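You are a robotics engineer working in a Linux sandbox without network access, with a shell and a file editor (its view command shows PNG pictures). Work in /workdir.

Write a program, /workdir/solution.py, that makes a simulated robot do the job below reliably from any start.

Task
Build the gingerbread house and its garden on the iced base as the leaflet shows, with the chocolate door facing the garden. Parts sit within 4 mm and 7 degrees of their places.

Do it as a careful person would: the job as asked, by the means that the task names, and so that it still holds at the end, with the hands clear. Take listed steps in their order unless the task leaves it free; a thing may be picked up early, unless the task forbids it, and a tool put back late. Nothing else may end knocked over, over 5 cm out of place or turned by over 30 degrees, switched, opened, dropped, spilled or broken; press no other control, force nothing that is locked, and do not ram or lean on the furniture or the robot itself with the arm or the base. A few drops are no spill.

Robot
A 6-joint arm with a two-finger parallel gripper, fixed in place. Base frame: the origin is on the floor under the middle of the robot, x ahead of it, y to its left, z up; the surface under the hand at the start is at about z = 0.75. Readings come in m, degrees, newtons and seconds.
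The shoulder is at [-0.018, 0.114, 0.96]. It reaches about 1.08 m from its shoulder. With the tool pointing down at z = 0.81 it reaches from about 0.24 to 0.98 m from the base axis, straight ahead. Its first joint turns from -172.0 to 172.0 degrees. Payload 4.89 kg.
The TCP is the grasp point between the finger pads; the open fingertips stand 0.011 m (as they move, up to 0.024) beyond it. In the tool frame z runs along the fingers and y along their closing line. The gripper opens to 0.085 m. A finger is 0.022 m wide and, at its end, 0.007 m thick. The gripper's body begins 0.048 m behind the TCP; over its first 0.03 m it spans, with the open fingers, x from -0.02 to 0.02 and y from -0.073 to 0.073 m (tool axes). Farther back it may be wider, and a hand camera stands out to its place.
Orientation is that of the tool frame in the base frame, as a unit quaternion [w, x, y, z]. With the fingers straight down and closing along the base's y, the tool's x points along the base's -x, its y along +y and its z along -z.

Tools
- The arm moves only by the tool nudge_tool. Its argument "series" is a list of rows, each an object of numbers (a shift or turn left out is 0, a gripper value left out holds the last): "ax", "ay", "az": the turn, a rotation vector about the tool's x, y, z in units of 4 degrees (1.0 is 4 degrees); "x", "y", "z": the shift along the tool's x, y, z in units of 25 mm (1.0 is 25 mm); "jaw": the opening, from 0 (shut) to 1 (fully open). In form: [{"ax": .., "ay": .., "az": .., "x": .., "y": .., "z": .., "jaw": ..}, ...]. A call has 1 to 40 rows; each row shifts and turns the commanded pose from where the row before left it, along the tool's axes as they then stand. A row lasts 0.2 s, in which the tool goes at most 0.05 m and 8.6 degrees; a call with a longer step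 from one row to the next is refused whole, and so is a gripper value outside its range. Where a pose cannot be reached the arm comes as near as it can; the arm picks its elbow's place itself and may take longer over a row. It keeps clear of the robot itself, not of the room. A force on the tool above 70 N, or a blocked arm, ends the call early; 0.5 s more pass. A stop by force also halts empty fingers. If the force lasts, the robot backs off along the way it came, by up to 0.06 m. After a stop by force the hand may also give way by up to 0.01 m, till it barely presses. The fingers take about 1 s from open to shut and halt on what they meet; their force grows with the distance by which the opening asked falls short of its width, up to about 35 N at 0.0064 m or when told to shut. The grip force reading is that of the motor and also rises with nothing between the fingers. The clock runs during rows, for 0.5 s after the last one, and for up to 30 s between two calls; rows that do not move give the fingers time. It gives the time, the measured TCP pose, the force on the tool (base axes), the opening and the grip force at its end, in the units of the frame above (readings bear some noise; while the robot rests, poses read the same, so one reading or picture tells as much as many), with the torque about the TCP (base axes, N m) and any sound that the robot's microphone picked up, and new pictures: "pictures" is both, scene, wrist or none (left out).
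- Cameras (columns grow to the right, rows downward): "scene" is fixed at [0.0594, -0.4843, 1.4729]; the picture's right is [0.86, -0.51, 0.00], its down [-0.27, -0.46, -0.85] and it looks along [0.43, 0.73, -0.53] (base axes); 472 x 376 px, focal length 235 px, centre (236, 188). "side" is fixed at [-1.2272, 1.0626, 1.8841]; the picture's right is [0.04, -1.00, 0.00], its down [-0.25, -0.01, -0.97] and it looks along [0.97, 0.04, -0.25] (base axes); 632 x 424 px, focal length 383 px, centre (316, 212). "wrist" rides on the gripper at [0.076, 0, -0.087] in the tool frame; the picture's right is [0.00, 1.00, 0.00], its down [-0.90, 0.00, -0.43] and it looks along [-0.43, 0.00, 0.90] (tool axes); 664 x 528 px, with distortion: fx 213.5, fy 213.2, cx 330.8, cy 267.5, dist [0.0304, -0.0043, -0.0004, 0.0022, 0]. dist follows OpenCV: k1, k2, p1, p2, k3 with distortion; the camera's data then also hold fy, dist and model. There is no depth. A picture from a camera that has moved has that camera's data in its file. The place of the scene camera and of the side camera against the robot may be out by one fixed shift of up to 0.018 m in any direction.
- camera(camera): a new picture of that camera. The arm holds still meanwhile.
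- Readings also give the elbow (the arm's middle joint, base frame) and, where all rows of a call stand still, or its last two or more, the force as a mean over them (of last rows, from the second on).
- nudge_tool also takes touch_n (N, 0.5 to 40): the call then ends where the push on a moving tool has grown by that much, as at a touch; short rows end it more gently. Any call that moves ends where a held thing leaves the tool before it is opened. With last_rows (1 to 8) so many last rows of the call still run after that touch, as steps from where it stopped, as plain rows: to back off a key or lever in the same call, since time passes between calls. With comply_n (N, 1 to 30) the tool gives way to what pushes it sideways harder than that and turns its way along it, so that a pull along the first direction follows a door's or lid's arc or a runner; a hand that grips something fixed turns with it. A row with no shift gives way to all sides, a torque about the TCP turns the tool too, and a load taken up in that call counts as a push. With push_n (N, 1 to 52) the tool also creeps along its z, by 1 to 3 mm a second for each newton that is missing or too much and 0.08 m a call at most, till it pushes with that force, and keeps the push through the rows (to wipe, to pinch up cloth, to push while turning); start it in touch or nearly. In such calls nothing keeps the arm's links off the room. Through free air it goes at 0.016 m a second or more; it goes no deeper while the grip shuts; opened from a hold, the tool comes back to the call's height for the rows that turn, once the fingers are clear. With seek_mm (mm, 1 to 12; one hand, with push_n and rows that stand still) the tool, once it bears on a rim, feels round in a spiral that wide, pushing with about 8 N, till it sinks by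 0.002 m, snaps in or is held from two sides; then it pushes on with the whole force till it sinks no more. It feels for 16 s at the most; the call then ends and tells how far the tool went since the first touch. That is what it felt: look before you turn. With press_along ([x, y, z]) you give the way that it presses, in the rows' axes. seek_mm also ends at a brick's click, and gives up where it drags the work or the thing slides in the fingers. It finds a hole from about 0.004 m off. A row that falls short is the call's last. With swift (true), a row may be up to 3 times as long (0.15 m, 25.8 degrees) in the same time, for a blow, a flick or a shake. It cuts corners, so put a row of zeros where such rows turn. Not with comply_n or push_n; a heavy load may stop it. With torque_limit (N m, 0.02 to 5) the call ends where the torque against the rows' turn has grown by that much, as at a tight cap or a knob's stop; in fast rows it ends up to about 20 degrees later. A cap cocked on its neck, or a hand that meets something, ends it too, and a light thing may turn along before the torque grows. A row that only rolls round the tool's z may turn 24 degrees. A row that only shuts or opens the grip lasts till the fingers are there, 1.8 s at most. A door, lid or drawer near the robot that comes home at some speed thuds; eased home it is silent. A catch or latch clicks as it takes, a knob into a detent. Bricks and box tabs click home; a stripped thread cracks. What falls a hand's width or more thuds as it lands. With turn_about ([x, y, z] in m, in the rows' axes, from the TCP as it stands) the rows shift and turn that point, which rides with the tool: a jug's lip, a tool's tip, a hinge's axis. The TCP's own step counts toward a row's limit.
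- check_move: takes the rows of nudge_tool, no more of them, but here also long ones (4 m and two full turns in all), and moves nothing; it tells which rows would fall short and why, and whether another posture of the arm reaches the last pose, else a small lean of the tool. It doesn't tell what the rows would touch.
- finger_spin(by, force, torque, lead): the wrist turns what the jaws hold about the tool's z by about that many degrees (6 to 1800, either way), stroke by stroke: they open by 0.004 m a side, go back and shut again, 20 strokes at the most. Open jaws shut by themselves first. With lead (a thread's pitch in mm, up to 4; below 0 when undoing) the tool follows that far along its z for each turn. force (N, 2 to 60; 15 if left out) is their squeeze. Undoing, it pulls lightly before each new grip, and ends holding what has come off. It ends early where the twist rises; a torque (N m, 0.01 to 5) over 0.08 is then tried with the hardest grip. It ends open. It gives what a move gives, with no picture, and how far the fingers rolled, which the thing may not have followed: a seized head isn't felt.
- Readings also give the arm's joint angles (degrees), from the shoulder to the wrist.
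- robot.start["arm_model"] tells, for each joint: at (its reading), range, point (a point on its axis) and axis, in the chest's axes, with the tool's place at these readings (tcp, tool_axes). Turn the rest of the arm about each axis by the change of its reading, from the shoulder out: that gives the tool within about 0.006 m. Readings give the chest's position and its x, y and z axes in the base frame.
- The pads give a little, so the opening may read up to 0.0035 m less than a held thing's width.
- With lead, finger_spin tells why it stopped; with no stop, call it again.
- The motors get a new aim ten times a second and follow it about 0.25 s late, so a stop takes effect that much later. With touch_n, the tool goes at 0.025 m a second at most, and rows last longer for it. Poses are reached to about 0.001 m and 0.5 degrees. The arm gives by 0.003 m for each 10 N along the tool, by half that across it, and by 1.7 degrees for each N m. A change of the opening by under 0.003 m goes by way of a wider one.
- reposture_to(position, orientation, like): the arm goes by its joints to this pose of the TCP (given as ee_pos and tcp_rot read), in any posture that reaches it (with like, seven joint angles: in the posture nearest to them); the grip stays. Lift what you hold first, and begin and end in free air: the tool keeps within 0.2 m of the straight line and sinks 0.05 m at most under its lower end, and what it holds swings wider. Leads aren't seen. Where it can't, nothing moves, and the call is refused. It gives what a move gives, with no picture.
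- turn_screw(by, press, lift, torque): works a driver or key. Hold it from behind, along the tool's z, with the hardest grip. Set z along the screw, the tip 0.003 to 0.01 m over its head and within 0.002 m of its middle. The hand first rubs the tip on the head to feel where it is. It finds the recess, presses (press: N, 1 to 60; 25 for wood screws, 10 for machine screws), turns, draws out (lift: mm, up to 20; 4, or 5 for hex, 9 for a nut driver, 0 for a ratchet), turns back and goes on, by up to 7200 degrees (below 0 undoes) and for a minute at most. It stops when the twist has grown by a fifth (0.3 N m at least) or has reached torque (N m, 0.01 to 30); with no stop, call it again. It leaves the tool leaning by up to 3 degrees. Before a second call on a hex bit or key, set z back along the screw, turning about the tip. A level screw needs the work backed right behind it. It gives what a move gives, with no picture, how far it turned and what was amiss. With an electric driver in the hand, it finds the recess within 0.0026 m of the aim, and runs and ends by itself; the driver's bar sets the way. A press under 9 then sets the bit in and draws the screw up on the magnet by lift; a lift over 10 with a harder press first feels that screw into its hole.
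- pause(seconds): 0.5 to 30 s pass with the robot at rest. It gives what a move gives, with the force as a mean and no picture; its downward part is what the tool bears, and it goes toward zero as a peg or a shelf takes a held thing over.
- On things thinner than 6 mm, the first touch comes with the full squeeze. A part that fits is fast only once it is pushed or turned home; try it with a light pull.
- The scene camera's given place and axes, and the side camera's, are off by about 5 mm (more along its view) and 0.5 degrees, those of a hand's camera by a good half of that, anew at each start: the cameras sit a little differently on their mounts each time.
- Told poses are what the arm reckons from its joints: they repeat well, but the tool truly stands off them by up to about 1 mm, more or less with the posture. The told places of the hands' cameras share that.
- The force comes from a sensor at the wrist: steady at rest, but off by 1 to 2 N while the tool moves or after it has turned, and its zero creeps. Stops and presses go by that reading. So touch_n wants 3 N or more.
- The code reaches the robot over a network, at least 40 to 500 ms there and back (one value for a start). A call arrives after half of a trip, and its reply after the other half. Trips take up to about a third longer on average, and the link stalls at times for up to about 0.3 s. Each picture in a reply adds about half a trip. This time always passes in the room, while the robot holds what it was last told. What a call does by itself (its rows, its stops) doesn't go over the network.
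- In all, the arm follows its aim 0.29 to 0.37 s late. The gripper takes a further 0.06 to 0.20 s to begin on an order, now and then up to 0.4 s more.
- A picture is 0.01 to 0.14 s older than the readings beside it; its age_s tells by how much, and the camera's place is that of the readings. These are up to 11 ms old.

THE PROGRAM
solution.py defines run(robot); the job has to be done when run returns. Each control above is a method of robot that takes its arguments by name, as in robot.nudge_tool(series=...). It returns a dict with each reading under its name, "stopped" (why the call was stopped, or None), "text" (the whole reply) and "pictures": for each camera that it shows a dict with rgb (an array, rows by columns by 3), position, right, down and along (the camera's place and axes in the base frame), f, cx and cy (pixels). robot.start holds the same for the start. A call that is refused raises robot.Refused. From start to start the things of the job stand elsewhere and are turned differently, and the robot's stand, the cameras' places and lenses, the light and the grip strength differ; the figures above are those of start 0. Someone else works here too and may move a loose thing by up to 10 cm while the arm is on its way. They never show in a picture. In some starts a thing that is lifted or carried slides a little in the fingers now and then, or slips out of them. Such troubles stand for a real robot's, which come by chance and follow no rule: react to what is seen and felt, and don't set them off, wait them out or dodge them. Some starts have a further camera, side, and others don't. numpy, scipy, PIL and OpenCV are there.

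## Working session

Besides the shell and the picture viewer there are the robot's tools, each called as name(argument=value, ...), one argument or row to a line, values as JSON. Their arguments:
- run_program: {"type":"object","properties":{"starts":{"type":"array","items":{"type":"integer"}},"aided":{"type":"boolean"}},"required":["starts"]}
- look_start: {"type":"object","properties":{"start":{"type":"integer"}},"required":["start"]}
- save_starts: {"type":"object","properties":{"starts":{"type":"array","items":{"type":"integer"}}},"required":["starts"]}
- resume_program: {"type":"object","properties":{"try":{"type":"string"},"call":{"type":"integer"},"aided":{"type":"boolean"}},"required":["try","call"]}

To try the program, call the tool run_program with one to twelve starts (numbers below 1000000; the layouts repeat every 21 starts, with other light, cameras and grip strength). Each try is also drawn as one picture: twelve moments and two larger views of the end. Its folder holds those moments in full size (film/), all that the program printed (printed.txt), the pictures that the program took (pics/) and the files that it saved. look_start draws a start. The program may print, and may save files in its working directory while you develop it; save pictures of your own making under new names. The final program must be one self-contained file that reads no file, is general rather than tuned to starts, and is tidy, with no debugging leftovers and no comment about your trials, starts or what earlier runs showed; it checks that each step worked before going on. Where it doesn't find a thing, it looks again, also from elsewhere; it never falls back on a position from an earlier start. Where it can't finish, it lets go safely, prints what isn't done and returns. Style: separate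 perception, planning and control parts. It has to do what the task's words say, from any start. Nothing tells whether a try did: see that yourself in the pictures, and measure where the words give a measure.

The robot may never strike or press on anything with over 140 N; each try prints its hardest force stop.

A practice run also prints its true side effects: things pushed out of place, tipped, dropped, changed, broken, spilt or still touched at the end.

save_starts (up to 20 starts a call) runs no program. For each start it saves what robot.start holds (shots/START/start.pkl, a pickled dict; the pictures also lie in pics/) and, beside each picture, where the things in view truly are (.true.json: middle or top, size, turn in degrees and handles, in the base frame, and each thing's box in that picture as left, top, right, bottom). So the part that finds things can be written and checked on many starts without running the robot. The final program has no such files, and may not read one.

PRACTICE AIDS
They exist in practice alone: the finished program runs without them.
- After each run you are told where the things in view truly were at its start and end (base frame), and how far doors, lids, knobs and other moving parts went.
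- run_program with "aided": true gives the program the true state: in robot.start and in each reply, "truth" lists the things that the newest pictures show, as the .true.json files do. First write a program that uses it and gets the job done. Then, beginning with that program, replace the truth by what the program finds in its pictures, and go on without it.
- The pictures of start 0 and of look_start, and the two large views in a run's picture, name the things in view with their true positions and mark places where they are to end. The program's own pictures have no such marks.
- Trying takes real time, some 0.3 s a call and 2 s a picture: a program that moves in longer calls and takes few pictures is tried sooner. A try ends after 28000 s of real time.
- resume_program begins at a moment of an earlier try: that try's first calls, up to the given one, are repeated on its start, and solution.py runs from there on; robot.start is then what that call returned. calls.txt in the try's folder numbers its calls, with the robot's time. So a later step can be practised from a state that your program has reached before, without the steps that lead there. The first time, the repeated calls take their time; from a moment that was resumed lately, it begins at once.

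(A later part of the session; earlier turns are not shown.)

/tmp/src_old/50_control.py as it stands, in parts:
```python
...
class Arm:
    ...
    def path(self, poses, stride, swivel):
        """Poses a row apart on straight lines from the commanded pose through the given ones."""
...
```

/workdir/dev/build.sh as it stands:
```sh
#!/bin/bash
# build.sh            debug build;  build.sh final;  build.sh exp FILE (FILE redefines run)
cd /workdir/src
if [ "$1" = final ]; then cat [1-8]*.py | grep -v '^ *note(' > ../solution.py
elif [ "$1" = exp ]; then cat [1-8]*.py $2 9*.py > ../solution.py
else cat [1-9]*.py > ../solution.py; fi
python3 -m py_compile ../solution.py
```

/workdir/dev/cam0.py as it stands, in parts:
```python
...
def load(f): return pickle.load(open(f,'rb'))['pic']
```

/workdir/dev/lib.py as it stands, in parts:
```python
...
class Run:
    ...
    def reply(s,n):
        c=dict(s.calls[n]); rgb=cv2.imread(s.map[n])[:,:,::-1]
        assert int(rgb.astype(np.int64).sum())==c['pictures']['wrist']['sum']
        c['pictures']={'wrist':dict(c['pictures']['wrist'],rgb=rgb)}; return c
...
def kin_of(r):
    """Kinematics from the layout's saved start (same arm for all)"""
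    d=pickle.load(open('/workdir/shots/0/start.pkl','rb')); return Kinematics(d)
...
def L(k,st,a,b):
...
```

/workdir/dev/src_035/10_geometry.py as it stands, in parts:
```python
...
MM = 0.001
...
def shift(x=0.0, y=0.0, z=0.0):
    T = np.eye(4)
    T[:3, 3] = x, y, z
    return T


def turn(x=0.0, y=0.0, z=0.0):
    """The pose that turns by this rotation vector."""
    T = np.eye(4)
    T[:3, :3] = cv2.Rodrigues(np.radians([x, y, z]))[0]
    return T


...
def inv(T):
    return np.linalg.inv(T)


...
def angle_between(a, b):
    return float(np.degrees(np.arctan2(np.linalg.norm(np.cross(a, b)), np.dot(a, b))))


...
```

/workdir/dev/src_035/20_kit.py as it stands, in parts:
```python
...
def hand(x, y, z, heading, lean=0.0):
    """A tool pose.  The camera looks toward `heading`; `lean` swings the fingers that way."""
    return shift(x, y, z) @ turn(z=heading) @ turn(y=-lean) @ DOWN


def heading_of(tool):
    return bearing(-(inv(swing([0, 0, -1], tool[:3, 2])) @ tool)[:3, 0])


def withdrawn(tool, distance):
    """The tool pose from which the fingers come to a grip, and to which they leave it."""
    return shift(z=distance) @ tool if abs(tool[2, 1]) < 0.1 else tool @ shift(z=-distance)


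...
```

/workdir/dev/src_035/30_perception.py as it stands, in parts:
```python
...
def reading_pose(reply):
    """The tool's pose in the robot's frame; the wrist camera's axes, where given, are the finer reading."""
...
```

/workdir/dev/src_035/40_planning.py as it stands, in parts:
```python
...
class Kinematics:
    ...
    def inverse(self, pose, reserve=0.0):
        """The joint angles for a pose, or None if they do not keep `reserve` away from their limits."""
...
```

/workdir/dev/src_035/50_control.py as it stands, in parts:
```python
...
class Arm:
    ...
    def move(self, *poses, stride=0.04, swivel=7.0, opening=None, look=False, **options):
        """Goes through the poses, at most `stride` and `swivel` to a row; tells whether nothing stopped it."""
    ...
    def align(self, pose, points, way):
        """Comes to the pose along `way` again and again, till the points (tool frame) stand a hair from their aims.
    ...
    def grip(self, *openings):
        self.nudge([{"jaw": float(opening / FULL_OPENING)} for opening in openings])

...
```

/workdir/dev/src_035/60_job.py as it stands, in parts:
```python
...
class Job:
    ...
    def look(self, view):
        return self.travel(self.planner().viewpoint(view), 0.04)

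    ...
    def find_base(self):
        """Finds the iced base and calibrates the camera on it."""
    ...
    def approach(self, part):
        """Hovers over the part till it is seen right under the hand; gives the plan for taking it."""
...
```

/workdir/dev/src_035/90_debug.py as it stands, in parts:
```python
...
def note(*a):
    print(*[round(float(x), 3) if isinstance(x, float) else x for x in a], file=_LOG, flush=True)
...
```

run_program(
  starts=[120,206,215,210],
)

```text
start 120: the program crashed; ended at 520 s after 335 calls; force stops 0; side effects: house tree0 broken; house tree1 broken; picture: runs/037_start120/film.png
truly, at the start (base frame, m): gingerbread wall middle [0.481, 0.46, 0.794], turned -135.0 degrees; door gable middle [0.413, 0.528, 0.808], turned -135.0 degrees; roof panel middle [0.354, 0.354, 0.772], turned 135.0 degrees; biscuit tree middle [0.735, 0.205, 0.799], turned -135.0 degrees; cake pop middle [0.488, 0.114, 0.761], turned 119.0 degrees; gingerbread wall middle [0.449, 0.491, 0.794], turned -135.0 degrees; plain gable middle [0.378, 0.562, 0.808], turned -135.0 degrees; roof panel middle [0.265, 0.442, 0.772], turned 135.0 degrees; cake pop middle [0.582, 0.085, 0.766], turned -45.0 degrees; candy stick middle [0.654, 0.025, 0.77], turned 45.0 degrees; iced base middle [0.569, 0.293, 0.767], turned -45.0 degrees; grey pastry board middle [0.555, 0.279, 0.761], turned -45.0 degrees; gingerbread leaflet middle [0.782, 0.506, 0.883], turned -52.0 degrees
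truly, at the end (base frame, m): gingerbread wall middle [0.481, 0.46, 0.794], turned -135.0 degrees; door gable middle [0.413, 0.528, 0.808], turned -135.0 degrees; roof panel middle [0.354, 0.354, 0.772], turned 135.0 degrees; biscuit tree middle [-14.214, 2.122, -59.959], turned -135.0 degrees; biscuit fence middle [0.803, 0.138, 0.78], turned -135.0 degrees; gingerbread wall middle [0.449, 0.491, 0.794], turned -135.0 degrees; roof panel middle [0.265, 0.442, 0.772], turned 135.0 degrees; biscuit tree middle [-18.456, 6.365, -59.959], turned -135.0 degrees; biscuit fence middle [0.834, 0.105, 0.78], turned -135.0 degrees; iced base middle [0.569, 0.293, 0.767], turned -45.0 degrees; grey pastry board middle [0.555, 0.279, 0.761], turned -45.0 degrees; gingerbread leaflet middle [0.782, 0.506, 0.883], turned -52.0 degrees
Traceback (most recent call last):
  File "solution.py", line 2005, in run
    try: _run(spy)
         ~~~~^^^^^
  File "solution.py", line 1954, in run
    arm.align(grasp @ shift(y=off * MM), np.zeros((1, 3)), np.array([0, 0, -1.0]))
    ~~~~~~~~~^^^^^^^^^^^^^^^^^^^^^^^^^^^^^^^^^^^^^^^^^^^^^^^^^^^^^^^^^^^^^^^^^^^^^
  File "solution.py", line 1511, in align
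    raise Trouble("the hand has met something")
<run_path>.Trouble: the hand has met something

start 206: the program ran to its end; ended at 401 s after 240 calls; force stops 0; side effects: house tree0 broken; house fence0 broken; house tree1 broken; house fence1 broken; picture: runs/037_start206/film.png
truly, at the start (base frame, m): gingerbread wall middle [0.587, 0.424, 0.794], turned -135.0 degrees; door gable middle [0.519, 0.492, 0.808], turned -135.0 degrees; roof panel middle [0.46, 0.318, 0.772], turned 135.0 degrees; biscuit tree middle [0.841, 0.17, 0.799], turned -135.0 degrees; biscuit fence middle [0.909, 0.103, 0.78], turned -135.0 degrees; cake pop middle [0.746, 0.098, 0.766], turned 112.0 degrees; gingerbread wall middle [0.555, 0.456, 0.794], turned -135.0 degrees; plain gable middle [0.484, 0.527, 0.808], turned -135.0 degrees; roof panel middle [0.371, 0.407, 0.772], turned 135.0 degrees; biscuit tree middle [0.873, 0.138, 0.799], turned -135.0 degrees; biscuit fence middle [0.94, 0.071, 0.78], turned -135.0 degrees; cake pop middle [0.838, 0.025, 0.791], turned 135.0 degrees; candy stick middle [0.76, -0.011, 0.77], turned 45.0 degrees; iced base middle [0.675, 0.258, 0.767], turned -45.0 degrees; grey pastry board middle [0.661, 0.244, 0.761], turned -45.0 degrees
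truly, at the end (base frame, m): gingerbread wall middle [0.587, 0.424, 0.794], turned -135.0 degrees; door gable middle [0.519, 0.492, 0.808], turned -135.0 degrees; roof panel middle [0.46, 0.318, 0.772], turned 135.0 degrees; biscuit tree middle [-14.106, 2.086, -59.959], turned -134.0 degrees; biscuit fence middle [0.909, 0.102, 0.78], turned -135.0 degrees; cake pop middle [0.746, 0.098, 0.766], turned 112.0 degrees; gingerbread wall middle [0.555, 0.456, 0.794], turned -135.0 degrees; plain gable middle [0.484, 0.527, 0.808], turned -135.0 degrees; roof panel middle [0.371, 0.407, 0.772], turned 135.0 degrees; biscuit tree middle [-18.35, 6.329, -59.959], turned -136.0 degrees; biscuit fence middle [-19.057, 7.036, -59.978], turned -135.0 degrees; cake pop middle [0.838, 0.025, 0.791], turned 135.0 degrees; candy stick middle [0.76, -0.011, 0.77], turned 45.0 degrees; iced base middle [0.675, 0.258, 0.767], turned -45.0 degrees; grey pastry board middle [0.661, 0.244, 0.761], turned -45.0 degrees; gingerbread leaflet middle [0.885, 0.47, 0.883], turned -48.0 degrees

start 215: the program ran to its end; ended at 802 s after 469 calls; force stops 0; side effects: house tree0 broken; house fence1 broken; picture: runs/037_start215/film.png
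truly, at the start (base frame, m): gingerbread wall middle [0.481, 0.53, 0.794], turned -135.0 degrees; door gable middle [0.413, 0.599, 0.808], turned -135.0 degrees; roof panel middle [0.354, 0.424, 0.772], turned 135.0 degrees; biscuit tree middle [0.735, 0.276, 0.799], turned -135.0 degrees; biscuit fence middle [0.803, 0.209, 0.78], turned -135.0 degrees; gingerbread wall middle [0.449, 0.562, 0.794], turned -135.0 degrees; plain gable middle [0.378, 0.633, 0.808], turned -135.0 degrees; roof panel middle [0.265, 0.513, 0.772], turned 135.0 degrees; biscuit tree middle [0.767, 0.244, 0.799], turned -135.0 degrees; biscuit fence middle [0.834, 0.177, 0.78], turned -135.0 degrees; cake pop middle [0.533, 0.161, 0.766], turned -94.0 degrees; candy stick middle [0.654, 0.095, 0.77], turned 45.0 degrees
truly, at the end (base frame, m): gingerbread wall middle [0.481, 0.53, 0.794], turned -135.0 degrees; door gable middle [0.413, 0.599, 0.808], turned -135.0 degrees; roof panel middle [0.354, 0.424, 0.772], turned 135.0 degrees; biscuit tree middle [-14.213, 2.193, -59.959], turned -135.0 degrees; biscuit fence middle [0.802, 0.208, 0.78], turned -135.0 degrees; cake pop middle [0.676, 0.265, 0.766], turned 129.0 degrees; gingerbread wall middle [0.449, 0.562, 0.794], turned -135.0 degrees; plain gable middle [0.378, 0.633, 0.808], turned -135.0 degrees; roof panel middle [0.265, 0.513, 0.772], turned 135.0 degrees; biscuit tree middle [0.767, 0.244, 0.799], turned -134.0 degrees; biscuit fence middle [-19.163, 7.142, -59.978], turned -136.0 degrees; candy stick middle [0.654, 0.095, 0.77], turned 45.0 degrees; iced base middle [0.569, 0.364, 0.767], turned -45.0 degrees; grey pastry board middle [0.555, 0.35, 0.761], turned -45.0 degrees; gingerbread leaflet middle [0.77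, 0.589, 0.883], turned -54.0 degrees

start 210: the program ran to its end; ended at 618 s after 370 calls; force stops 0; side effects: house tree0 broken; house tree1 broken; house fence1 broken; picture: runs/037_start210/film.png
truly, at the start (base frame, m): gingerbread wall middle [0.481, 0.389, 0.794], turned -135.0 degrees; door gable middle [0.413, 0.457, 0.808], turned -135.0 degrees; roof panel middle [0.354, 0.283, 0.772], turned 135.0 degrees; biscuit tree middle [0.735, 0.134, 0.799], turned -135.0 degrees; biscuit fence middle [0.803, 0.067, 0.78], turned -135.0 degrees; cake pop middle [0.686, 0.091, 0.766], turned -84.0 degrees; gingerbread wall middle [0.449, 0.421, 0.794], turned -135.0 degrees; plain gable middle [0.378, 0.491, 0.808], turned -135.0 degrees; roof panel middle [0.265, 0.371, 0.772], turned 135.0 degrees; biscuit tree middle [0.767, 0.103, 0.799], turned -135.0 degrees; biscuit fence middle [0.834, 0.035, 0.78], turned -135.0 degrees; cake pop middle [0.732, -0.011, 0.791], turned 135.0 degrees; candy stick middle [0.654, -0.046, 0.77], turned 45.0 degrees; gingerbread leaflet middle [0.763, 0.476, 0.883], turned -41.0 degrees; iced base middle [0.569, 0.223, 0.767], turned -45.0 degrees; grey pastry board middle [0.555, 0.209, 0.761], turned -45.0 degrees
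truly, at the end (base frame, m): gingerbread wall middle [0.481, 0.389, 0.794], turned -135.0 degrees; door gable middle [0.413, 0.457, 0.808], turned -135.0 degrees; roof panel middle [0.354, 0.283, 0.772], turned 135.0 degrees; biscuit tree middle [-14.213, 2.051, -59.959], turned -135.0 degrees; biscuit fence middle [0.803, 0.067, 0.78], turned -135.0 degrees; cake pop middle [0.686, 0.089, 0.766], turned -84.0 degrees; gingerbread wall middle [0.449, 0.421, 0.794], turned -135.0 degrees; plain gable middle [0.378, 0.491, 0.808], turned -135.0 degrees; roof panel middle [0.265, 0.371, 0.772], turned 135.0 degrees; biscuit tree middle [-18.456, 6.294, -59.959], turned -136.0 degrees; biscuit fence middle [-19.162, 7.0, -59.978], turned -135.0 degrees; cake pop middle [0.732, -0.011, 0.791], turned 135.0 degrees; candy stick middle [0.654, -0.046, 0.77], turned 45.0 degrees; iced base middle [0.569, 0.223, 0.767], turned -45.0 degrees; grey pastry board middle [0.555, 0.209, 0.761], turned -45.0 degrees; gingerbread leaflet middle [0.763, 0.476, 0.883], turned -41.0 degrees
```

```bash
cd /workdir; dev/build.sh; cat > /tmp/t.py <<'E'
import glob,numpy as np
R=[]
for d in sorted(glob.glob('/workdir/runs/037_start*')):
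    for l in open(d+'/log.txt'):
        if l.startswith('RES'): R.append([int(d[-3:])]+list(map(float,l.split()[1:])))
R=np.array(R); np.set_printoptions(precision=1,suppress=True,linewidth=150)
for s in (9.5,10.2,11):
    Q=R[R[:,3]==s]; print(s,len(Q),'w0',np.percentile(Q[:,4]-s,[0,10,50,90,100]),'prehard',(Q[:,5]>8).sum(),'hard',((Q[:,8]>8)|(Q[:,11]>0)).sum(),'g',np.percentile(Q[:,8],[10,50,75]),'t',np.percentile(Q[:,10],[0,10,50,90]))
print('start part off pre w0 g0 t0 w g side t broke')
print(R[(R[:,8]>8)|(R[:,11]>0)|(R[:,5]>8)])
E
python3 - < /tmp/t.py
```

```text
9.5 56 w0 [-1.1 -0.3  0.5  0.6  0.6] prehard 0 hard 10 g [0.2 2.7 4.1] t [0.9 1.6 1.7 1.8]
10.2 56 w0 [-0.6 -0.6 -0.1  0.2  0.5] prehard 0 hard 10 g [0.7 2.6 4.3] t [1.6 1.6 1.7 1.8]
11 108 w0 [-0.7 -0.3 -0.3  0.3  0.5] prehard 0 hard 18 g [0.4 2.4 3.9] t [1.1 1.6 1.7 1.8]
start part off pre w0 g0 t0 w g side t broke
[[120.    8.    1.3  11.   10.7   0.1   1.1  11.9  13.5   0.4   1.6   1. ]
 [120.    7.    2.   11.   10.7   0.1   1.3   8.1  22.3  -0.2   1.6   1. ]
 [120.   12.    1.1  10.2   9.9   0.    1.3   8.1  20.5  -1.6   1.7   0. ]
 [120.   12.    1.4  11.   10.7   0.    1.1   8.1  21.7  -1.2   1.7   0. ]
 [120.   12.   -1.1  10.2  10.4   0.1   1.2   8.1  22.1   1.3   1.6   0. ]
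 [120.   12.   -1.6   9.5   9.9   0.    1.3   8.1  21.7   3.    1.6   0. ]
 [120.   12.   -1.3  11.   10.7   0.1   1.2   8.1  21.9   0.9   1.6   0. ]
 [120.   12.   -1.3  11.   10.7   0.    1.3   8.1  23.3   0.6   1.6   0. ]
 [120.   12.    1.5  11.   10.7   0.1   1.4   8.1  19.9  -3.    1.5   0. ]
 [120.   12.   -1.5  10.2   9.9   0.1   1.1   8.1  21.3   2.4   1.6   0. ]
 [206.    8.    2.3   9.5   9.7   0.1   1.2  11.1  14.   -0.1   1.7   1. ]
 [206.    7.   -1.6  11.   10.7   0.1   1.2  10.1  11.2  -0.1   1.7   1. ]
 [206.   12.    1.2  11.   10.7   0.1   1.2   8.8  33.5   0.1   1.7   1. ]
 [206.   11.   -1.3   9.5   9.7   0.    1.2   8.   31.1   1.    1.7   1. ]
 [210.    8.    1.9  10.2  10.1   0.    1.3  10.8  30.9   0.2   1.8   1. ]
 [210.    7.    2.   10.2  10.1   0.    1.4  12.   17.   -0.3   1.8   1. ]
 [210.   12.   -1.3   9.5  10.1   0.1   1.3  10.1  17.6   2.6   1.8   1. ]
 [210.   11.    1.3  11.   10.8   0.    1.7   7.9  21.4  -2.3   1.8   0. ]
 [210.   11.   -1.6   9.5  10.1   0.    1.5   7.9  22.7   1.3   1.7   0. ]
 [210.   11.    0.9  10.2  10.1   0.    1.3   7.9  24.3  -0.7   1.8   0. ]
 [210.   11.    1.2   9.5   9.6   0.    1.4   7.9  22.1  -2.4   1.8   0. ]
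 [215.    8.   -1.9  11.   10.7   0.    1.5   8.1  17.8   0.6   1.8   0. ]
 [215.    8.   -1.7  11.   11.1   0.1   1.3   8.1  17.8   1.1   1.8   0. ]
 [215.    8.    2.   10.2  10.4   0.1   1.3   8.5  17.9  -1.3   1.8   0. ]
 [215.    8.    2.   10.2  10.    0.1   1.3   8.1  18.5  -1.5   1.8   0. ]
 [215.    8.   -2.3   9.5  10.    0.    1.5   8.5  17.9   1.6   1.7   0. ]
 [215.    7.   -1.2  10.2  10.    0.    1.2   8.1  18.3  -0.1   1.8   0. ]
 [215.    7.    2.2   9.5  10.    0.    1.3  11.1  24.4  -0.4   1.7   1. ]
 [215.   12.   -1.1  11.   10.7   0.    1.5   8.1  17.2   2.    1.8   0. ]
 [215.   12.   -1.3   9.5  10.    0.1   1.5   8.1  16.3   2.1   1.9   0. ]
 [215.   12.    0.9  10.2  10.    0.1   1.3   9.6   4.3   0.    1.8   1. ]
 [215.   11.   -1.4  11.   10.7   0.1   1.4   8.1  18.4   0.9   1.7   0. ]
 [215.   11.    1.1  11.   10.7   0.1   1.5   8.1  18.7  -1.3   1.8   0. ]
 [215.   11.    1.   11.   10.7   0.1   1.3   8.1  18.1  -0.8   1.7   0. ]
 [215.   11.    1.2  11.   10.7   0.1   1.4   8.1  18.5  -0.9   1.8   0. ]
 [215.   11.    1.3   9.5  10.    0.1   1.5   8.1  18.7  -1.5   1.7   0. ]
 [215.   11.    1.7  11.   10.7   0.1   1.3   8.1  15.6  -4.3   1.8   0. ]
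 [215.   11.   -1.8  11.   11.1   0.    1.3   8.1  15.6   2.4   1.8   0. ]]
```

```bash
cat > /workdir/dev/exp_off.py <<'E'

def run(robot):
    job = Job(robot); arm = job.arm
    rng = np.random.default_rng(int(np.asarray(robot.start['pictures']['wrist']['rgb'], np.int64).sum()))
    job.find_base()
    for i in (8, 7, 12, 11):
      try:
        part = job.parts[i]; note("=====", part.kind.name)
        try: plan = job.approach(part)
        except Trouble:
            job.look(hand(0, -0.02, 0.19, 90, -10)); plan = job.approach(part)
        grasp = part.pose @ plan.grip.tool
        arm.move(withdrawn(grasp, 48 * MM)); arm.move(grasp, stride=0.005, touch_n=4)
        broke = False
        for k in range(26):
            off = (-1) ** k * (1.0 + k / 26 * (0.4 if i > 10 else 1.2)) * (k > 0)
            arm.align(grasp @ shift(y=off * MM), np.zeros((1, 3)), np.array([0, 0, -1.0]))
            told = (inv(grasp) @ arm.pose)[1, 3] / MM
            for rep in range(1 if k else 16):
                ask = float(rng.choice([7.5, 7.65, 7.8])); start = float(rng.choice([0, 11, 11]))
                f0 = np.array(arm.reply["wrist_force"])
                if start: arm.grip(start * MM)
                t1 = arm.reply["time"]
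                arm.grip(ask * MM)
                side = (reading_pose(arm.reply)[:3, :3].T @ (arm.reply["wrist_force"] - f0))[1]
                broke = "crash" in arm.reply["text"]
                note("RES", i, k, round(told, 2), start, ask, arm.opening * 1000, arm.reply["gripper_force"], round(side, 1), round(arm.reply["time"] - t1, 2), int(broke))
                if broke: break
            arm.grip(0.02)
            if broke: break
      except Trouble as e: note("T", e)
      arm.grip(0.02); arm.move(withdrawn(arm.pose, 0.055))
E
cd /workdir/dev; ./build.sh exp /workdir/dev/exp_off.py
```

```text
(no output)
```

run_program(
  starts=[120,206,215,210],
)

```text
start 120: the program ran to its end; ended at 781 s after 521 calls; force stops 0; side effects: house fence0 broken; house fence1 broken; picture: runs/038_start120/film.png
truly, at the start (base frame, m): gingerbread wall middle [0.481, 0.46, 0.794], turned -135.0 degrees; door gable middle [0.413, 0.528, 0.808], turned -135.0 degrees; roof panel middle [0.354, 0.354, 0.772], turned 135.0 degrees; biscuit tree middle [0.735, 0.205, 0.799], turned -135.0 degrees; cake pop middle [0.488, 0.114, 0.761], turned 119.0 degrees; gingerbread wall middle [0.449, 0.491, 0.794], turned -135.0 degrees; plain gable middle [0.378, 0.562, 0.808], turned -135.0 degrees; roof panel middle [0.265, 0.442, 0.772], turned 135.0 degrees; cake pop middle [0.582, 0.085, 0.766], turned -45.0 degrees; candy stick middle [0.654, 0.025, 0.77], turned 45.0 degrees; iced base middle [0.569, 0.293, 0.767], turned -45.0 degrees; grey pastry board middle [0.555, 0.279, 0.761], turned -45.0 degrees; gingerbread leaflet middle [0.782, 0.506, 0.883], turned -52.0 degrees
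truly, at the end (base frame, m): gingerbread wall middle [0.481, 0.46, 0.794], turned -135.0 degrees; door gable middle [0.413, 0.528, 0.808], turned -135.0 degrees; roof panel middle [0.354, 0.354, 0.772], turned 135.0 degrees; biscuit tree middle [0.736, 0.205, 0.799], turned -135.0 degrees; biscuit fence middle [-14.92, 2.829, -59.978], turned -136.0 degrees; gingerbread wall middle [0.449, 0.491, 0.794], turned -135.0 degrees; roof panel middle [0.265, 0.442, 0.772], turned 135.0 degrees; biscuit tree middle [0.768, 0.173, 0.799], turned -135.0 degrees; biscuit fence middle [-19.163, 7.071, -59.978], turned -135.0 degrees; candy stick middle [0.654, 0.025, 0.77], turned 45.0 degrees; iced base middle [0.569, 0.293, 0.767], turned -45.0 degrees; grey pastry board middle [0.555, 0.279, 0.761], turned -45.0 degrees; gingerbread leaflet middle [0.782, 0.506, 0.883], turned -52.0 degrees

start 206: the program ran to its end; ended at 842 s after 528 calls; force stops 0; side effects: house fence0 broken; house fence1 broken; picture: runs/038_start206/film.png
truly, at the start (base frame, m): gingerbread wall middle [0.587, 0.424, 0.794], turned -135.0 degrees; door gable middle [0.519, 0.492, 0.808], turned -135.0 degrees; roof panel middle [0.46, 0.318, 0.772], turned 135.0 degrees; biscuit tree middle [0.841, 0.17, 0.799], turned -135.0 degrees; biscuit fence middle [0.909, 0.103, 0.78], turned -135.0 degrees; cake pop middle [0.746, 0.098, 0.766], turned 112.0 degrees; gingerbread wall middle [0.555, 0.456, 0.794], turned -135.0 degrees; plain gable middle [0.484, 0.527, 0.808], turned -135.0 degrees; roof panel middle [0.371, 0.407, 0.772], turned 135.0 degrees; biscuit tree middle [0.873, 0.138, 0.799], turned -135.0 degrees; biscuit fence middle [0.94, 0.071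, 0.78], turned -135.0 degrees; cake pop middle [0.838, 0.025, 0.791], turned 135.0 degrees; candy stick middle [0.76, -0.011, 0.77], turned 45.0 degrees; iced base middle [0.675, 0.258, 0.767], turned -45.0 degrees; grey pastry board middle [0.661, 0.244, 0.761], turned -45.0 degrees
truly, at the end (base frame, m): gingerbread wall middle [0.587, 0.424, 0.794], turned -135.0 degrees; door gable middle [0.519, 0.492, 0.808], turned -135.0 degrees; roof panel middle [0.46, 0.318, 0.772], turned 135.0 degrees; biscuit tree middle [0.842, 0.17, 0.799], turned -135.0 degrees; biscuit fence middle [-14.814, 2.793, -59.978], turned -135.0 degrees; cake pop middle [0.746, 0.098, 0.766], turned 112.0 degrees; gingerbread wall middle [0.555, 0.456, 0.794], turned -135.0 degrees; plain gable middle [0.484, 0.527, 0.808], turned -135.0 degrees; roof panel middle [0.371, 0.407, 0.772], turned 135.0 degrees; biscuit tree middle [0.873, 0.138, 0.799], turned -135.0 degrees; biscuit fence middle [-19.056, 7.036, -59.978], turned -135.0 degrees; cake pop middle [0.838, 0.025, 0.791], turned 135.0 degrees; candy stick middle [0.76, -0.011, 0.77], turned 45.0 degrees; iced base middle [0.675, 0.258, 0.767], turned -45.0 degrees; grey pastry board middle [0.661, 0.244, 0.761], turned -45.0 degrees; gingerbread leaflet middle [0.885, 0.47, 0.883], turned -48.0 degrees

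start 215: the program ran to its end; ended at 1138 s after 678 calls; force stops 0; side effects: house fence1 broken; picture: runs/038_start215/film.png
truly, at the start (base frame, m): gingerbread wall middle [0.481, 0.53, 0.794], turned -135.0 degrees; door gable middle [0.413, 0.599, 0.808], turned -135.0 degrees; roof panel middle [0.354, 0.424, 0.772], turned 135.0 degrees; biscuit tree middle [0.735, 0.276, 0.799], turned -135.0 degrees; biscuit fence middle [0.803, 0.209, 0.78], turned -135.0 degrees; gingerbread wall middle [0.449, 0.562, 0.794], turned -135.0 degrees; plain gable middle [0.378, 0.633, 0.808], turned -135.0 degrees; roof panel middle [0.265, 0.513, 0.772], turned 135.0 degrees; biscuit tree middle [0.767, 0.244, 0.799], turned -135.0 degrees; biscuit fence middle [0.834, 0.177, 0.78], turned -135.0 degrees; cake pop middle [0.533, 0.161, 0.766], turned -94.0 degrees; candy stick middle [0.654, 0.095, 0.77], turned 45.0 degrees
truly, at the end (base frame, m): gingerbread wall middle [0.481, 0.53, 0.794], turned -135.0 degrees; door gable middle [0.413, 0.599, 0.808], turned -135.0 degrees; roof panel middle [0.354, 0.424, 0.772], turned 135.0 degrees; biscuit tree middle [0.736, 0.275, 0.799], turned -135.0 degrees; biscuit fence middle [0.803, 0.208, 0.78], turned -135.0 degrees; cake pop middle [0.676, 0.265, 0.766], turned 129.0 degrees; gingerbread wall middle [0.449, 0.562, 0.794], turned -135.0 degrees; plain gable middle [0.378, 0.633, 0.808], turned -135.0 degrees; roof panel middle [0.265, 0.513, 0.772], turned 135.0 degrees; biscuit tree middle [0.767, 0.244, 0.799], turned -135.0 degrees; biscuit fence middle [-19.162, 7.142, -59.978], turned -135.0 degrees; candy stick middle [0.654, 0.095, 0.77], turned 45.0 degrees; iced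 base middle [0.569, 0.364, 0.767], turned -45.0 degrees; grey pastry board middle [0.555, 0.35, 0.761], turned -45.0 degrees; gingerbread leaflet middle [0.77, 0.589, 0.883], turned -54.0 degrees

start 210: the program ran to its end; ended at 763 s after 461 calls; force stops 0; side effects: house tree0 broken; house tree1 broken; house fence1 broken; picture: runs/038_start210/film.png
truly, at the start (base frame, m): gingerbread wall middle [0.481, 0.389, 0.794], turned -135.0 degrees; door gable middle [0.413, 0.457, 0.808], turned -135.0 degrees; roof panel middle [0.354, 0.283, 0.772], turned 135.0 degrees; biscuit tree middle [0.735, 0.134, 0.799], turned -135.0 degrees; biscuit fence middle [0.803, 0.067, 0.78], turned -135.0 degrees; cake pop middle [0.686, 0.091, 0.766], turned -84.0 degrees; gingerbread wall middle [0.449, 0.421, 0.794], turned -135.0 degrees; plain gable middle [0.378, 0.491, 0.808], turned -135.0 degrees; roof panel middle [0.265, 0.371, 0.772], turned 135.0 degrees; biscuit tree middle [0.767, 0.103, 0.799], turned -135.0 degrees; biscuit fence middle [0.834, 0.035, 0.78], turned -135.0 degrees; cake pop middle [0.732, -0.011, 0.791], turned 135.0 degrees; candy stick middle [0.654, -0.046, 0.77], turned 45.0 degrees; gingerbread leaflet middle [0.763, 0.476, 0.883], turned -41.0 degrees; iced base middle [0.569, 0.223, 0.767], turned -45.0 degrees; grey pastry board middle [0.555, 0.209, 0.761], turned -45.0 degrees
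truly, at the end (base frame, m): gingerbread wall middle [0.481, 0.389, 0.794], turned -135.0 degrees; door gable middle [0.413, 0.457, 0.808], turned -135.0 degrees; roof panel middle [0.353, 0.283, 0.772], turned 135.0 degrees; biscuit tree middle [-14.214, 2.052, -59.959], turned -134.0 degrees; biscuit fence middle [0.802, 0.066, 0.78], turned -135.0 degrees; cake pop middle [0.686, 0.09, 0.766], turned -84.0 degrees; gingerbread wall middle [0.449, 0.421, 0.794], turned -135.0 degrees; plain gable middle [0.378, 0.491, 0.808], turned -135.0 degrees; roof panel middle [0.265, 0.371, 0.772], turned 135.0 degrees; biscuit tree middle [-18.455, 6.293, -59.959], turned -135.0 degrees; biscuit fence middle [-19.163, 7.001, -59.978], turned -135.0 degrees; cake pop middle [0.732, -0.011, 0.791], turned 135.0 degrees; candy stick middle [0.654, -0.046, 0.77], turned 45.0 degrees; iced base middle [0.569, 0.223, 0.767], turned -45.0 degrees; grey pastry board middle [0.555, 0.209, 0.761], turned -45.0 degrees; gingerbread leaflet middle [0.763, 0.476, 0.883], turned -41.0 degrees
```

```bash
cd /workdir; dev/build.sh; cat > /tmp/t.py <<'E'
import glob,numpy as np
R=[]
for d in sorted(glob.glob('/workdir/runs/038_start*')):
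    for l in open(d+'/log.txt'):
        if l.startswith('RES'): R.append([int(d[-3:])]+list(map(float,l.split()[1:])))
R=np.array(R); np.set_printoptions(precision=1,suppress=True,linewidth=150)
for stress in (0,1):
  for pre in (0,11):
    for s in (7.5,7.65,7.8):
        Q=R[(R[:,5]==s)&(R[:,4]==pre)&((R[:,2]>0)==stress)]
        if len(Q): print('stress',stress,'pre',pre,s,len(Q),'hard',((Q[:,7]>8)|(Q[:,10]>0)).sum(),'g',np.percentile(Q[:,7],[10,25,50,75,90]),'>1.6 %.2f >2.6 %.2f'%((Q[:,7]>1.6).mean(),(Q[:,7]>2.6).mean()),'t',np.percentile(Q[:,9],[10,50,90]))
print('start part k off pre ask w g side t broke')
print(R[(R[:,7]>8)|(R[:,10]>0)])
E
python3 - < /tmp/t.py
```

```text
stress 0 pre 0 7.5 35 hard 0 g [0.1 0.3 1.3 2.5 3.3] >1.6 0.40 >2.6 0.23 t [0.9 1.1 1.2]
stress 0 pre 0 7.65 31 hard 0 g [0.  0.1 0.6 1.1 2.7] >1.6 0.23 >2.6 0.13 t [0.9 1.  1.1]
stress 0 pre 0 7.8 23 hard 0 g [0.1 0.1 0.6 2.5 3.3] >1.6 0.48 >2.6 0.22 t [0.9 1.1 1.1]
stress 0 pre 11 7.5 59 hard 0 g [0.  0.1 0.6 2.5 3.3] >1.6 0.32 >2.6 0.20 t [1.6 1.7 1.8]
stress 0 pre 11 7.65 60 hard 0 g [0.  0.1 1.1 2.8 3.5] >1.6 0.43 >2.6 0.30 t [1.6 1.7 1.8]
stress 0 pre 11 7.8 48 hard 0 g [0.  0.1 0.2 1.2 2.8] >1.6 0.19 >2.6 0.12 t [1.6 1.7 1.8]
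stress 1 pre 0 7.5 35 hard 5 g [ 0.   0.4  2.1  4.2 15.3] >1.6 0.54 >2.6 0.40 t [1.2 1.4 1.8]
stress 1 pre 0 7.65 28 hard 1 g [0.1 0.2 0.6 1.4 3.7] >1.6 0.25 >2.6 0.18 t [1.2 1.4 1.5]
stress 1 pre 0 7.8 29 hard 0 g [0.1 0.1 0.6 1.7 2.4] >1.6 0.28 >2.6 0.07 t [1.3 1.4 1.6]
stress 1 pre 11 7.5 53 hard 8 g [ 0.5  1.   2.6  3.6 15.1] >1.6 0.64 >2.6 0.49 t [1.6 1.7 1.8]
stress 1 pre 11 7.65 68 hard 2 g [0.1 0.2 0.9 2.5 3.2] >1.6 0.38 >2.6 0.21 t [1.6 1.7 1.8]
stress 1 pre 11 7.8 67 hard 2 g [0.1 0.4 1.  2.2 3.3] >1.6 0.33 >2.6 0.18 t [1.6 1.7 1.8]
start part k off pre ask w g side t broke
[[120.   12.    6.    1.3  11.    7.5   9.6   0.1   0.    1.6   1. ]
 [120.   11.    8.    1.4  11.    7.5  10.7  10.2   0.4   1.6   1. ]
 [206.   12.    7.   -1.4  11.    7.5  10.7  21.9   0.3   1.7   1. ]
 [206.   11.   13.   -1.    0.    7.5  10.5  13.5  -0.2   2.    1. ]
 [210.    8.   23.   -2.2  11.    7.5  10.8  28.1  -0.4   1.8   1. ]
 [210.    7.    2.    1.2  11.    7.8  12.   20.1   0.5   1.8   1. ]
 [210.   12.    4.    1.5  11.    7.8   8.4  18.5  -0.    1.8   1. ]
 [210.   11.   12.    0.9  11.    7.5   7.9  22.7  -1.3   1.8   0. ]
 [210.   11.   18.    1.4  11.    7.7   7.9  22.5  -3.3   1.9   0. ]
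 [210.   11.   24.    1.5   0.    7.5   7.9  20.9  -2.8   1.7   0. ]
 [215.    8.   16.    2.   11.    7.5   8.1  17.3  -0.6   1.8   0. ]
 [215.    7.   23.   -2.4   0.    7.5   8.5  17.2   1.6   1.8   0. ]
 [215.   12.    1.   -0.8  11.    7.5   8.1  16.3   2.9   1.8   0. ]
 [215.   12.    9.   -1.4   0.    7.5   8.1  17.7   1.6   1.4   0. ]
 [215.   12.   11.   -1.    0.    7.5   8.1  16.5   2.8   1.4   0. ]
 [215.   12.   15.   -1.2   0.    7.7   8.1  17.7   2.6   1.5   0. ]
 [215.   12.   17.   -1.4  11.    7.5  18.9  27.5   1.    1.9   1. ]
 [215.   11.   16.    0.9  11.    7.7   8.1  15.7  -2.1   1.8   0. ]]
```

```bash
cd /workdir/dev; cat > /tmp/t.py <<'E'
from lib import *
r=Run(36,213)
c6,c7=r.calls[6],r.calls[7]
st=pickle.load(open('/workdir/shots/0/start.pkl','rb')) if os.path.exists('/workdir/shots/0/start.pkl') else None
kin=kin_of(None)
T=reading_pose(c6)
for k,row in enumerate(c7['args']['series']):
    d=shift(*np.array([row[a] for a in 'xyz'])*0.025)@turn(*np.array([row[a] for a in ('ax','ay','az')])*4)
    T=T@d; K=inv(r.kit)@T
    print(k,K[:3,3]*1000,'h%.0f l%.0f'%(heading_of(K),angle_between(K[:3,2],[0,0,-1])),kin.inverse(T,-5))
print(kin.limits, c7['stopped'], kin.inverse(reading_pose(c7),-5))
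E
python3 - < /tmp/t.py
```

```text
0 [-49.49 -13.57 110.81] h176 l8 [  30.46   24.47   99.50  123.21   98.11 -100.46]
1 [-31.42 -11.40 108.72] h170 l6 [ 27.94  24.19 100.67 125.93  95.83 -97.55]
2 [-13.35  -9.23 106.63] h165 l5 [ 25.45  24.03 101.78 128.71  93.56 -94.61]
3 [  4.72  -7.06 104.54] h160 l5 [ 22.99  23.99 102.78 131.45  91.24 -91.63]
4 [ 22.79  -4.89 102.45] h154 l7 [ 20.58  24.08 103.72 134.24  88.92 -88.61]
5 [ 40.86  -2.72 100.36] h149 l9 [ 18.21  24.31 104.55 137.01  86.56 -85.55]
6 [58.93 -0.55 98.27] h144 l11 [ 15.89  24.67 105.30 139.83  84.21 -82.44]
7 [ 77.00   1.62  96.18] h139 l14 [ 13.63  25.17 105.93 142.65  81.84 -79.28]
8 [ 95.07   3.79  94.09] h134 l17 [ 11.43  25.81 106.46 145.52  79.48 -76.05]
9 [ 113.14    5.96   92.00] h129 l20 [  9.30  26.60 106.87 148.40  77.12 -72.76]
10 [ 131.21    8.13   89.91] h124 l22 [  7.24  27.53 107.16 151.32  74.78 -69.40]
11 [ 149.28   10.30   87.82] h119 l25 [  5.26  28.61 107.32 154.28  72.47 -65.97]
12 [ 167.35   12.47   85.73] h114 l28 [  3.36  29.83 107.32 157.25  70.17 -62.47]
13 [ 185.44   14.65   84.62] h110 l31 [  1.54  31.09 107.15 160.14  67.93 -58.89]
14 [ 203.53   16.84   83.51] h105 l33 [ -0.20  32.48 106.82 163.02  65.71 -55.22]
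15 [ 221.62   19.03   83.20] h101 l36 [ -1.84  33.92 106.31 165.87  63.58 -51.47]
16 [ 239.72   21.23   82.88] h96 l39 [ -3.41  35.47 105.62 168.68  61.47 -47.64]
17 [ 257.82   23.43   82.57] h92 l42 [ -4.88  37.14 104.75 171.56  59.47 -43.71]
18 [ 275.92   25.62   82.25] h88 l44 [ -6.28  38.92 103.68 174.36  57.49 -39.70]
19 [ 275.78   25.49   73.19] h88 l44 [ -6.28  39.91 103.76 175.43  57.49 -39.71]
20 [ 275.78   25.49   73.19] h88 l44 [ -6.28  39.91 103.76 175.43  57.49 -39.71]
21 [ 275.78   25.49   73.19] h88 l44 [ -6.28  39.91 103.76 175.43  57.49 -39.71]
[[-170.00  170.00]
 [ -95.00  112.00]
 [   2.00  164.00]
 [ -66.00  273.00]
 [-170.00  170.00]
 [-175.00  175.00]] None [ -6.24  39.98 103.58 175.27  57.51 -39.85]
```

```bash
cd /workdir/dev; cat > /tmp/t.py <<'E'
from lib import *
L(35,213,0,17,W=170)
r=Run(35,213); kin=kin_of(None)
for n in (1,2,3): print(r.calls[n]['text'].split('\n')[:12])
st=r.calls[1]
T=reading_pose(r.calls[1])
for n in (2,):
  for k,row in enumerate(r.calls[n]['args']['series']):
    d=shift(*np.array([row[a] for a in 'xyz'])*0.025)@turn(*np.array([row[a] for a in ('ax','ay','az')])*4)
    T=T@d; K=inv(r.kit)@T
    print(k,K[:3,3]*1000,'h%.0f l%.0f'%(heading_of(K),angle_between(K[:3,2],[0,0,-1])),kin.inverse(T,-5))
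E
python3 - < /tmp/t.py
```

```text
Traceback (most recent call last):
  File "<stdin>", line 2, in <module>
TypeError: L() got an unexpected keyword argument 'W'
```

```bash
cd /workdir/dev; sed -i 's/,W=170//' /tmp/t.py; python3 - < /tmp/t.py
```

```text
spot 0.492
 #1 n12 [ 185.0 388.3 307.9] h5 l3 F[-0.1, -0.3, 0.1] w0.0852 g0.1 out of reach, approached as far as the arm can: row 3 
spot 0.887
 #2 n15 [ 35.5 -66.5 139.8] h78 l23 F[0.0, -1.6, 0.5] w0.0852 g0.1 
spot 0.86
 #3 n15 [ 56.4 -15.3 103.8] h-9 l15 F[0.1, 1.3, 1.4] w0.0852 g0.1 
 #4 n16 [ 4.5 44.5 79.5] h85 l23 F[0.2, -1.1, 0.3] w0.0852 g0.1 
 #5 n8 [ -2.7 -18.4 122.3] h86 l18 F[0.1, -0.2, -0.1] w0.0852 g0.1 
 #6 n16 [-50.0 -8.2 110.9] h178 l9 F[-1.2, -2.0, -1.4] w0.0852 g0.0 
calibrate [569.25 363.60 776.14 0.00 0.00 -45.10] [ 0.38 3.70 1.54 -0.17 0.16 0.12] [ 0.83 0.87 0.96
 #7 n18 [198.1 -86.9 137.4] h88 l1 F[-0.4, -0.1, 0.0] w0.0408 g0.0 
 #8 n5 [199.7 -89.9 139.9] h89 l1 F[-1.0, -0.4, -0.4] w0.0408 g0.1 
 #9 n11 [ 116.5 137.9 79.4] h89 l10 F[-1.3, -1.2, 0.1] w0.0408 g0.0 
 #10 n8 [ 200.4 144.5 105.1] h89 l11 F[0.1, -0.8, 0.3] w0.0408 g0.0 
 #11 n8 [ 194.1 96.5 80.9] h90 l5 F[-0.7, -0.9, -0.1] w0.0408 g0.0 
search cake pop [194.52 146.89 -18.59] [194.42 131.93 -5.97 68.27 -44.33 97.49] 0.825
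 #12 n9 [199.4 -78.9 140.6] h90 l0 F[-0.4, -0.6, -0.8] w0.0408 g0.0 
 #13 n7 [235.2 -4.2 100.1] h90 l10 F[-0.8, -1.1, -0.5] w0.0408 g0.1 
 #14 n7 [335.1 -3.8 101.2] h90 l10 F[0.2, -1.7, 0.1] w0.0408 g0.0 
 #15 n7 [284.6 -92.7 100.9] h90 l5 F[-0.4, -0.3, -0.4] w0.0408 g0.0 
search cake pop [285.28 -43.43 21.96] [279.62 -49.93 34.00 -0.08 -0.44 0.00] 0.86
===== wall
 #16 n17 [-179.7 54.7 96.4] h90 l0 F[-0.3, -1.1, 0.3] w0.0148 g0.0 
fit wall [-179.81 55.21 -18.00 0.00 -0.00 89.96] [ 0.21 -0.19 0.00 -0.00 -0.00 -0.04] 0.925 grip 0 0
 #17 n3 [-179.8 54.6 87.1] h90 l0 F[-0.7, -1.0, 0.0] w0.0148 g0.2 
['time: 1.8', 'ee_pos: [0.185, 0.3883, 1.0839]', 'tcp_rot: [0.011, -0.047, 0.999, 0.026]', 'wrist_force: [-0.1, -0.3, 0.1]', 'wrist_torque: [0.04, -0.02, 0.02]', 'width: 0.0852', 'gripper_force: 0.1', 'joint angles: [52.4, -16.1, 0.0, 113.2, 100.1, 89.0, 47.1]', 'elbow: [-0.0179, -0.0892, 1.3681]', "out of reach, approached as far as the arm can: row 3 (row 3: the arm would meet the robot's body; short by 0.035 m and 3.0 degrees)", "joints allow a turn about the tool's z of: [120.0, -220.0]", 'chest position: [0.0001, 0.0002, 0.9601]']
['time: 6.0', 'ee_pos: [0.5406, 0.2886, 0.9158]', 'tcp_rot: [-0.2, -0.276, 0.94, -0.009]', 'wrist_force: [0.0, -1.6, 0.5]', 'mean force: [0.76, -1.19, -0.34]', 'wrist_torque: [0.23, -0.06, -0.07]', 'width: 0.0852', 'gripper_force: 0.1', 'joint angles: [17.4, 26.7, 0.0, 87.7, 91.4, 90.6, -15.2]', 'elbow: [0.24, 0.064, 1.34]', "joints allow a turn about the tool's z of: [190.0, -160.0]", 'chest position: [0.0, 0.0002, 0.9601]']
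['time: 10.3', 'ee_pos: [0.5944, 0.3085, 0.8798]', 'tcp_rot: [-0.128, 0.448, 0.885, 0.015]', 'wrist_force: [0.1, 1.3, 1.4]', 'mean force: [0.27, 1.04, 1.42]', 'wrist_torque: [-0.21, -0.01, 0.05]', 'width: 0.0852', 'gripper_force: 0.1', 'joint angles: [13.1, 28.0, 0.0, 93.3, 111.0, 79.3, 65.9]', 'elbow: [0.2529, 0.0518, 1.3349]', "joints allow a turn about the tool's z of: [100.0, -240.0]", 'chest position: [0.0, 0.0002, 0.9601]']
0 [-255.25 -235.34  301.55] h53 l1 [ 47.07 -13.90 111.74  98.15  88.88  38.89]
1 [-221.79 -215.91  295.34] h56 l3 [ 42.23 -11.09 109.84  96.34  88.96  31.20]
2 [-188.33 -196.48  289.13] h59 l5 [ 37.84  -7.76 107.44  94.57  89.19  23.99]
3 [-154.87 -177.05  282.92] h62 l8 [ 33.88  -4.01 104.53  92.76  89.52  17.25]
4 [-121.41 -157.63  276.72] h64 l10 [  30.32    0.11  101.08   90.80   89.88   10.94]
5 [ -87.95 -138.20  270.51] h67 l13 [ 27.11   4.52  97.07  88.60  90.23   5.02]
6 [ -54.49 -118.77  264.30] h70 l16 [24.20  9.19 92.45 86.08 90.53 -0.57]
7 [-21.03 -99.34 258.09] h73 l18 [21.56 14.11 87.20 83.18 90.74 -5.87]
8 [ 12.43 -79.91 251.88] h75 l21 [ 19.15  19.27  81.24  79.83  90.85 -10.93]
9 [ 45.89 -60.48 245.67] h78 l23 [ 16.94  24.71  74.46  75.96  90.83 -15.79]
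10 [ 41.57 -64.39 210.18] h78 l23 [ 17.11  25.02  79.30  81.11  90.76 -15.63]
11 [ 37.26 -68.29 174.69] h78 l23 [ 17.29  25.77  83.61  86.17  90.69 -15.47]
12 [ 32.94 -72.20 139.20] h78 l23 [ 17.47  26.92  87.45  91.16  90.62 -15.30]
13 [ 32.94 -72.20 139.20] h78 l23 [ 17.47  26.92  87.45  91.16  90.62 -15.30]
14 [ 32.94 -72.20 139.20] h78 l23 [ 17.47  26.92  87.45  91.16  90.62 -15.30]
```

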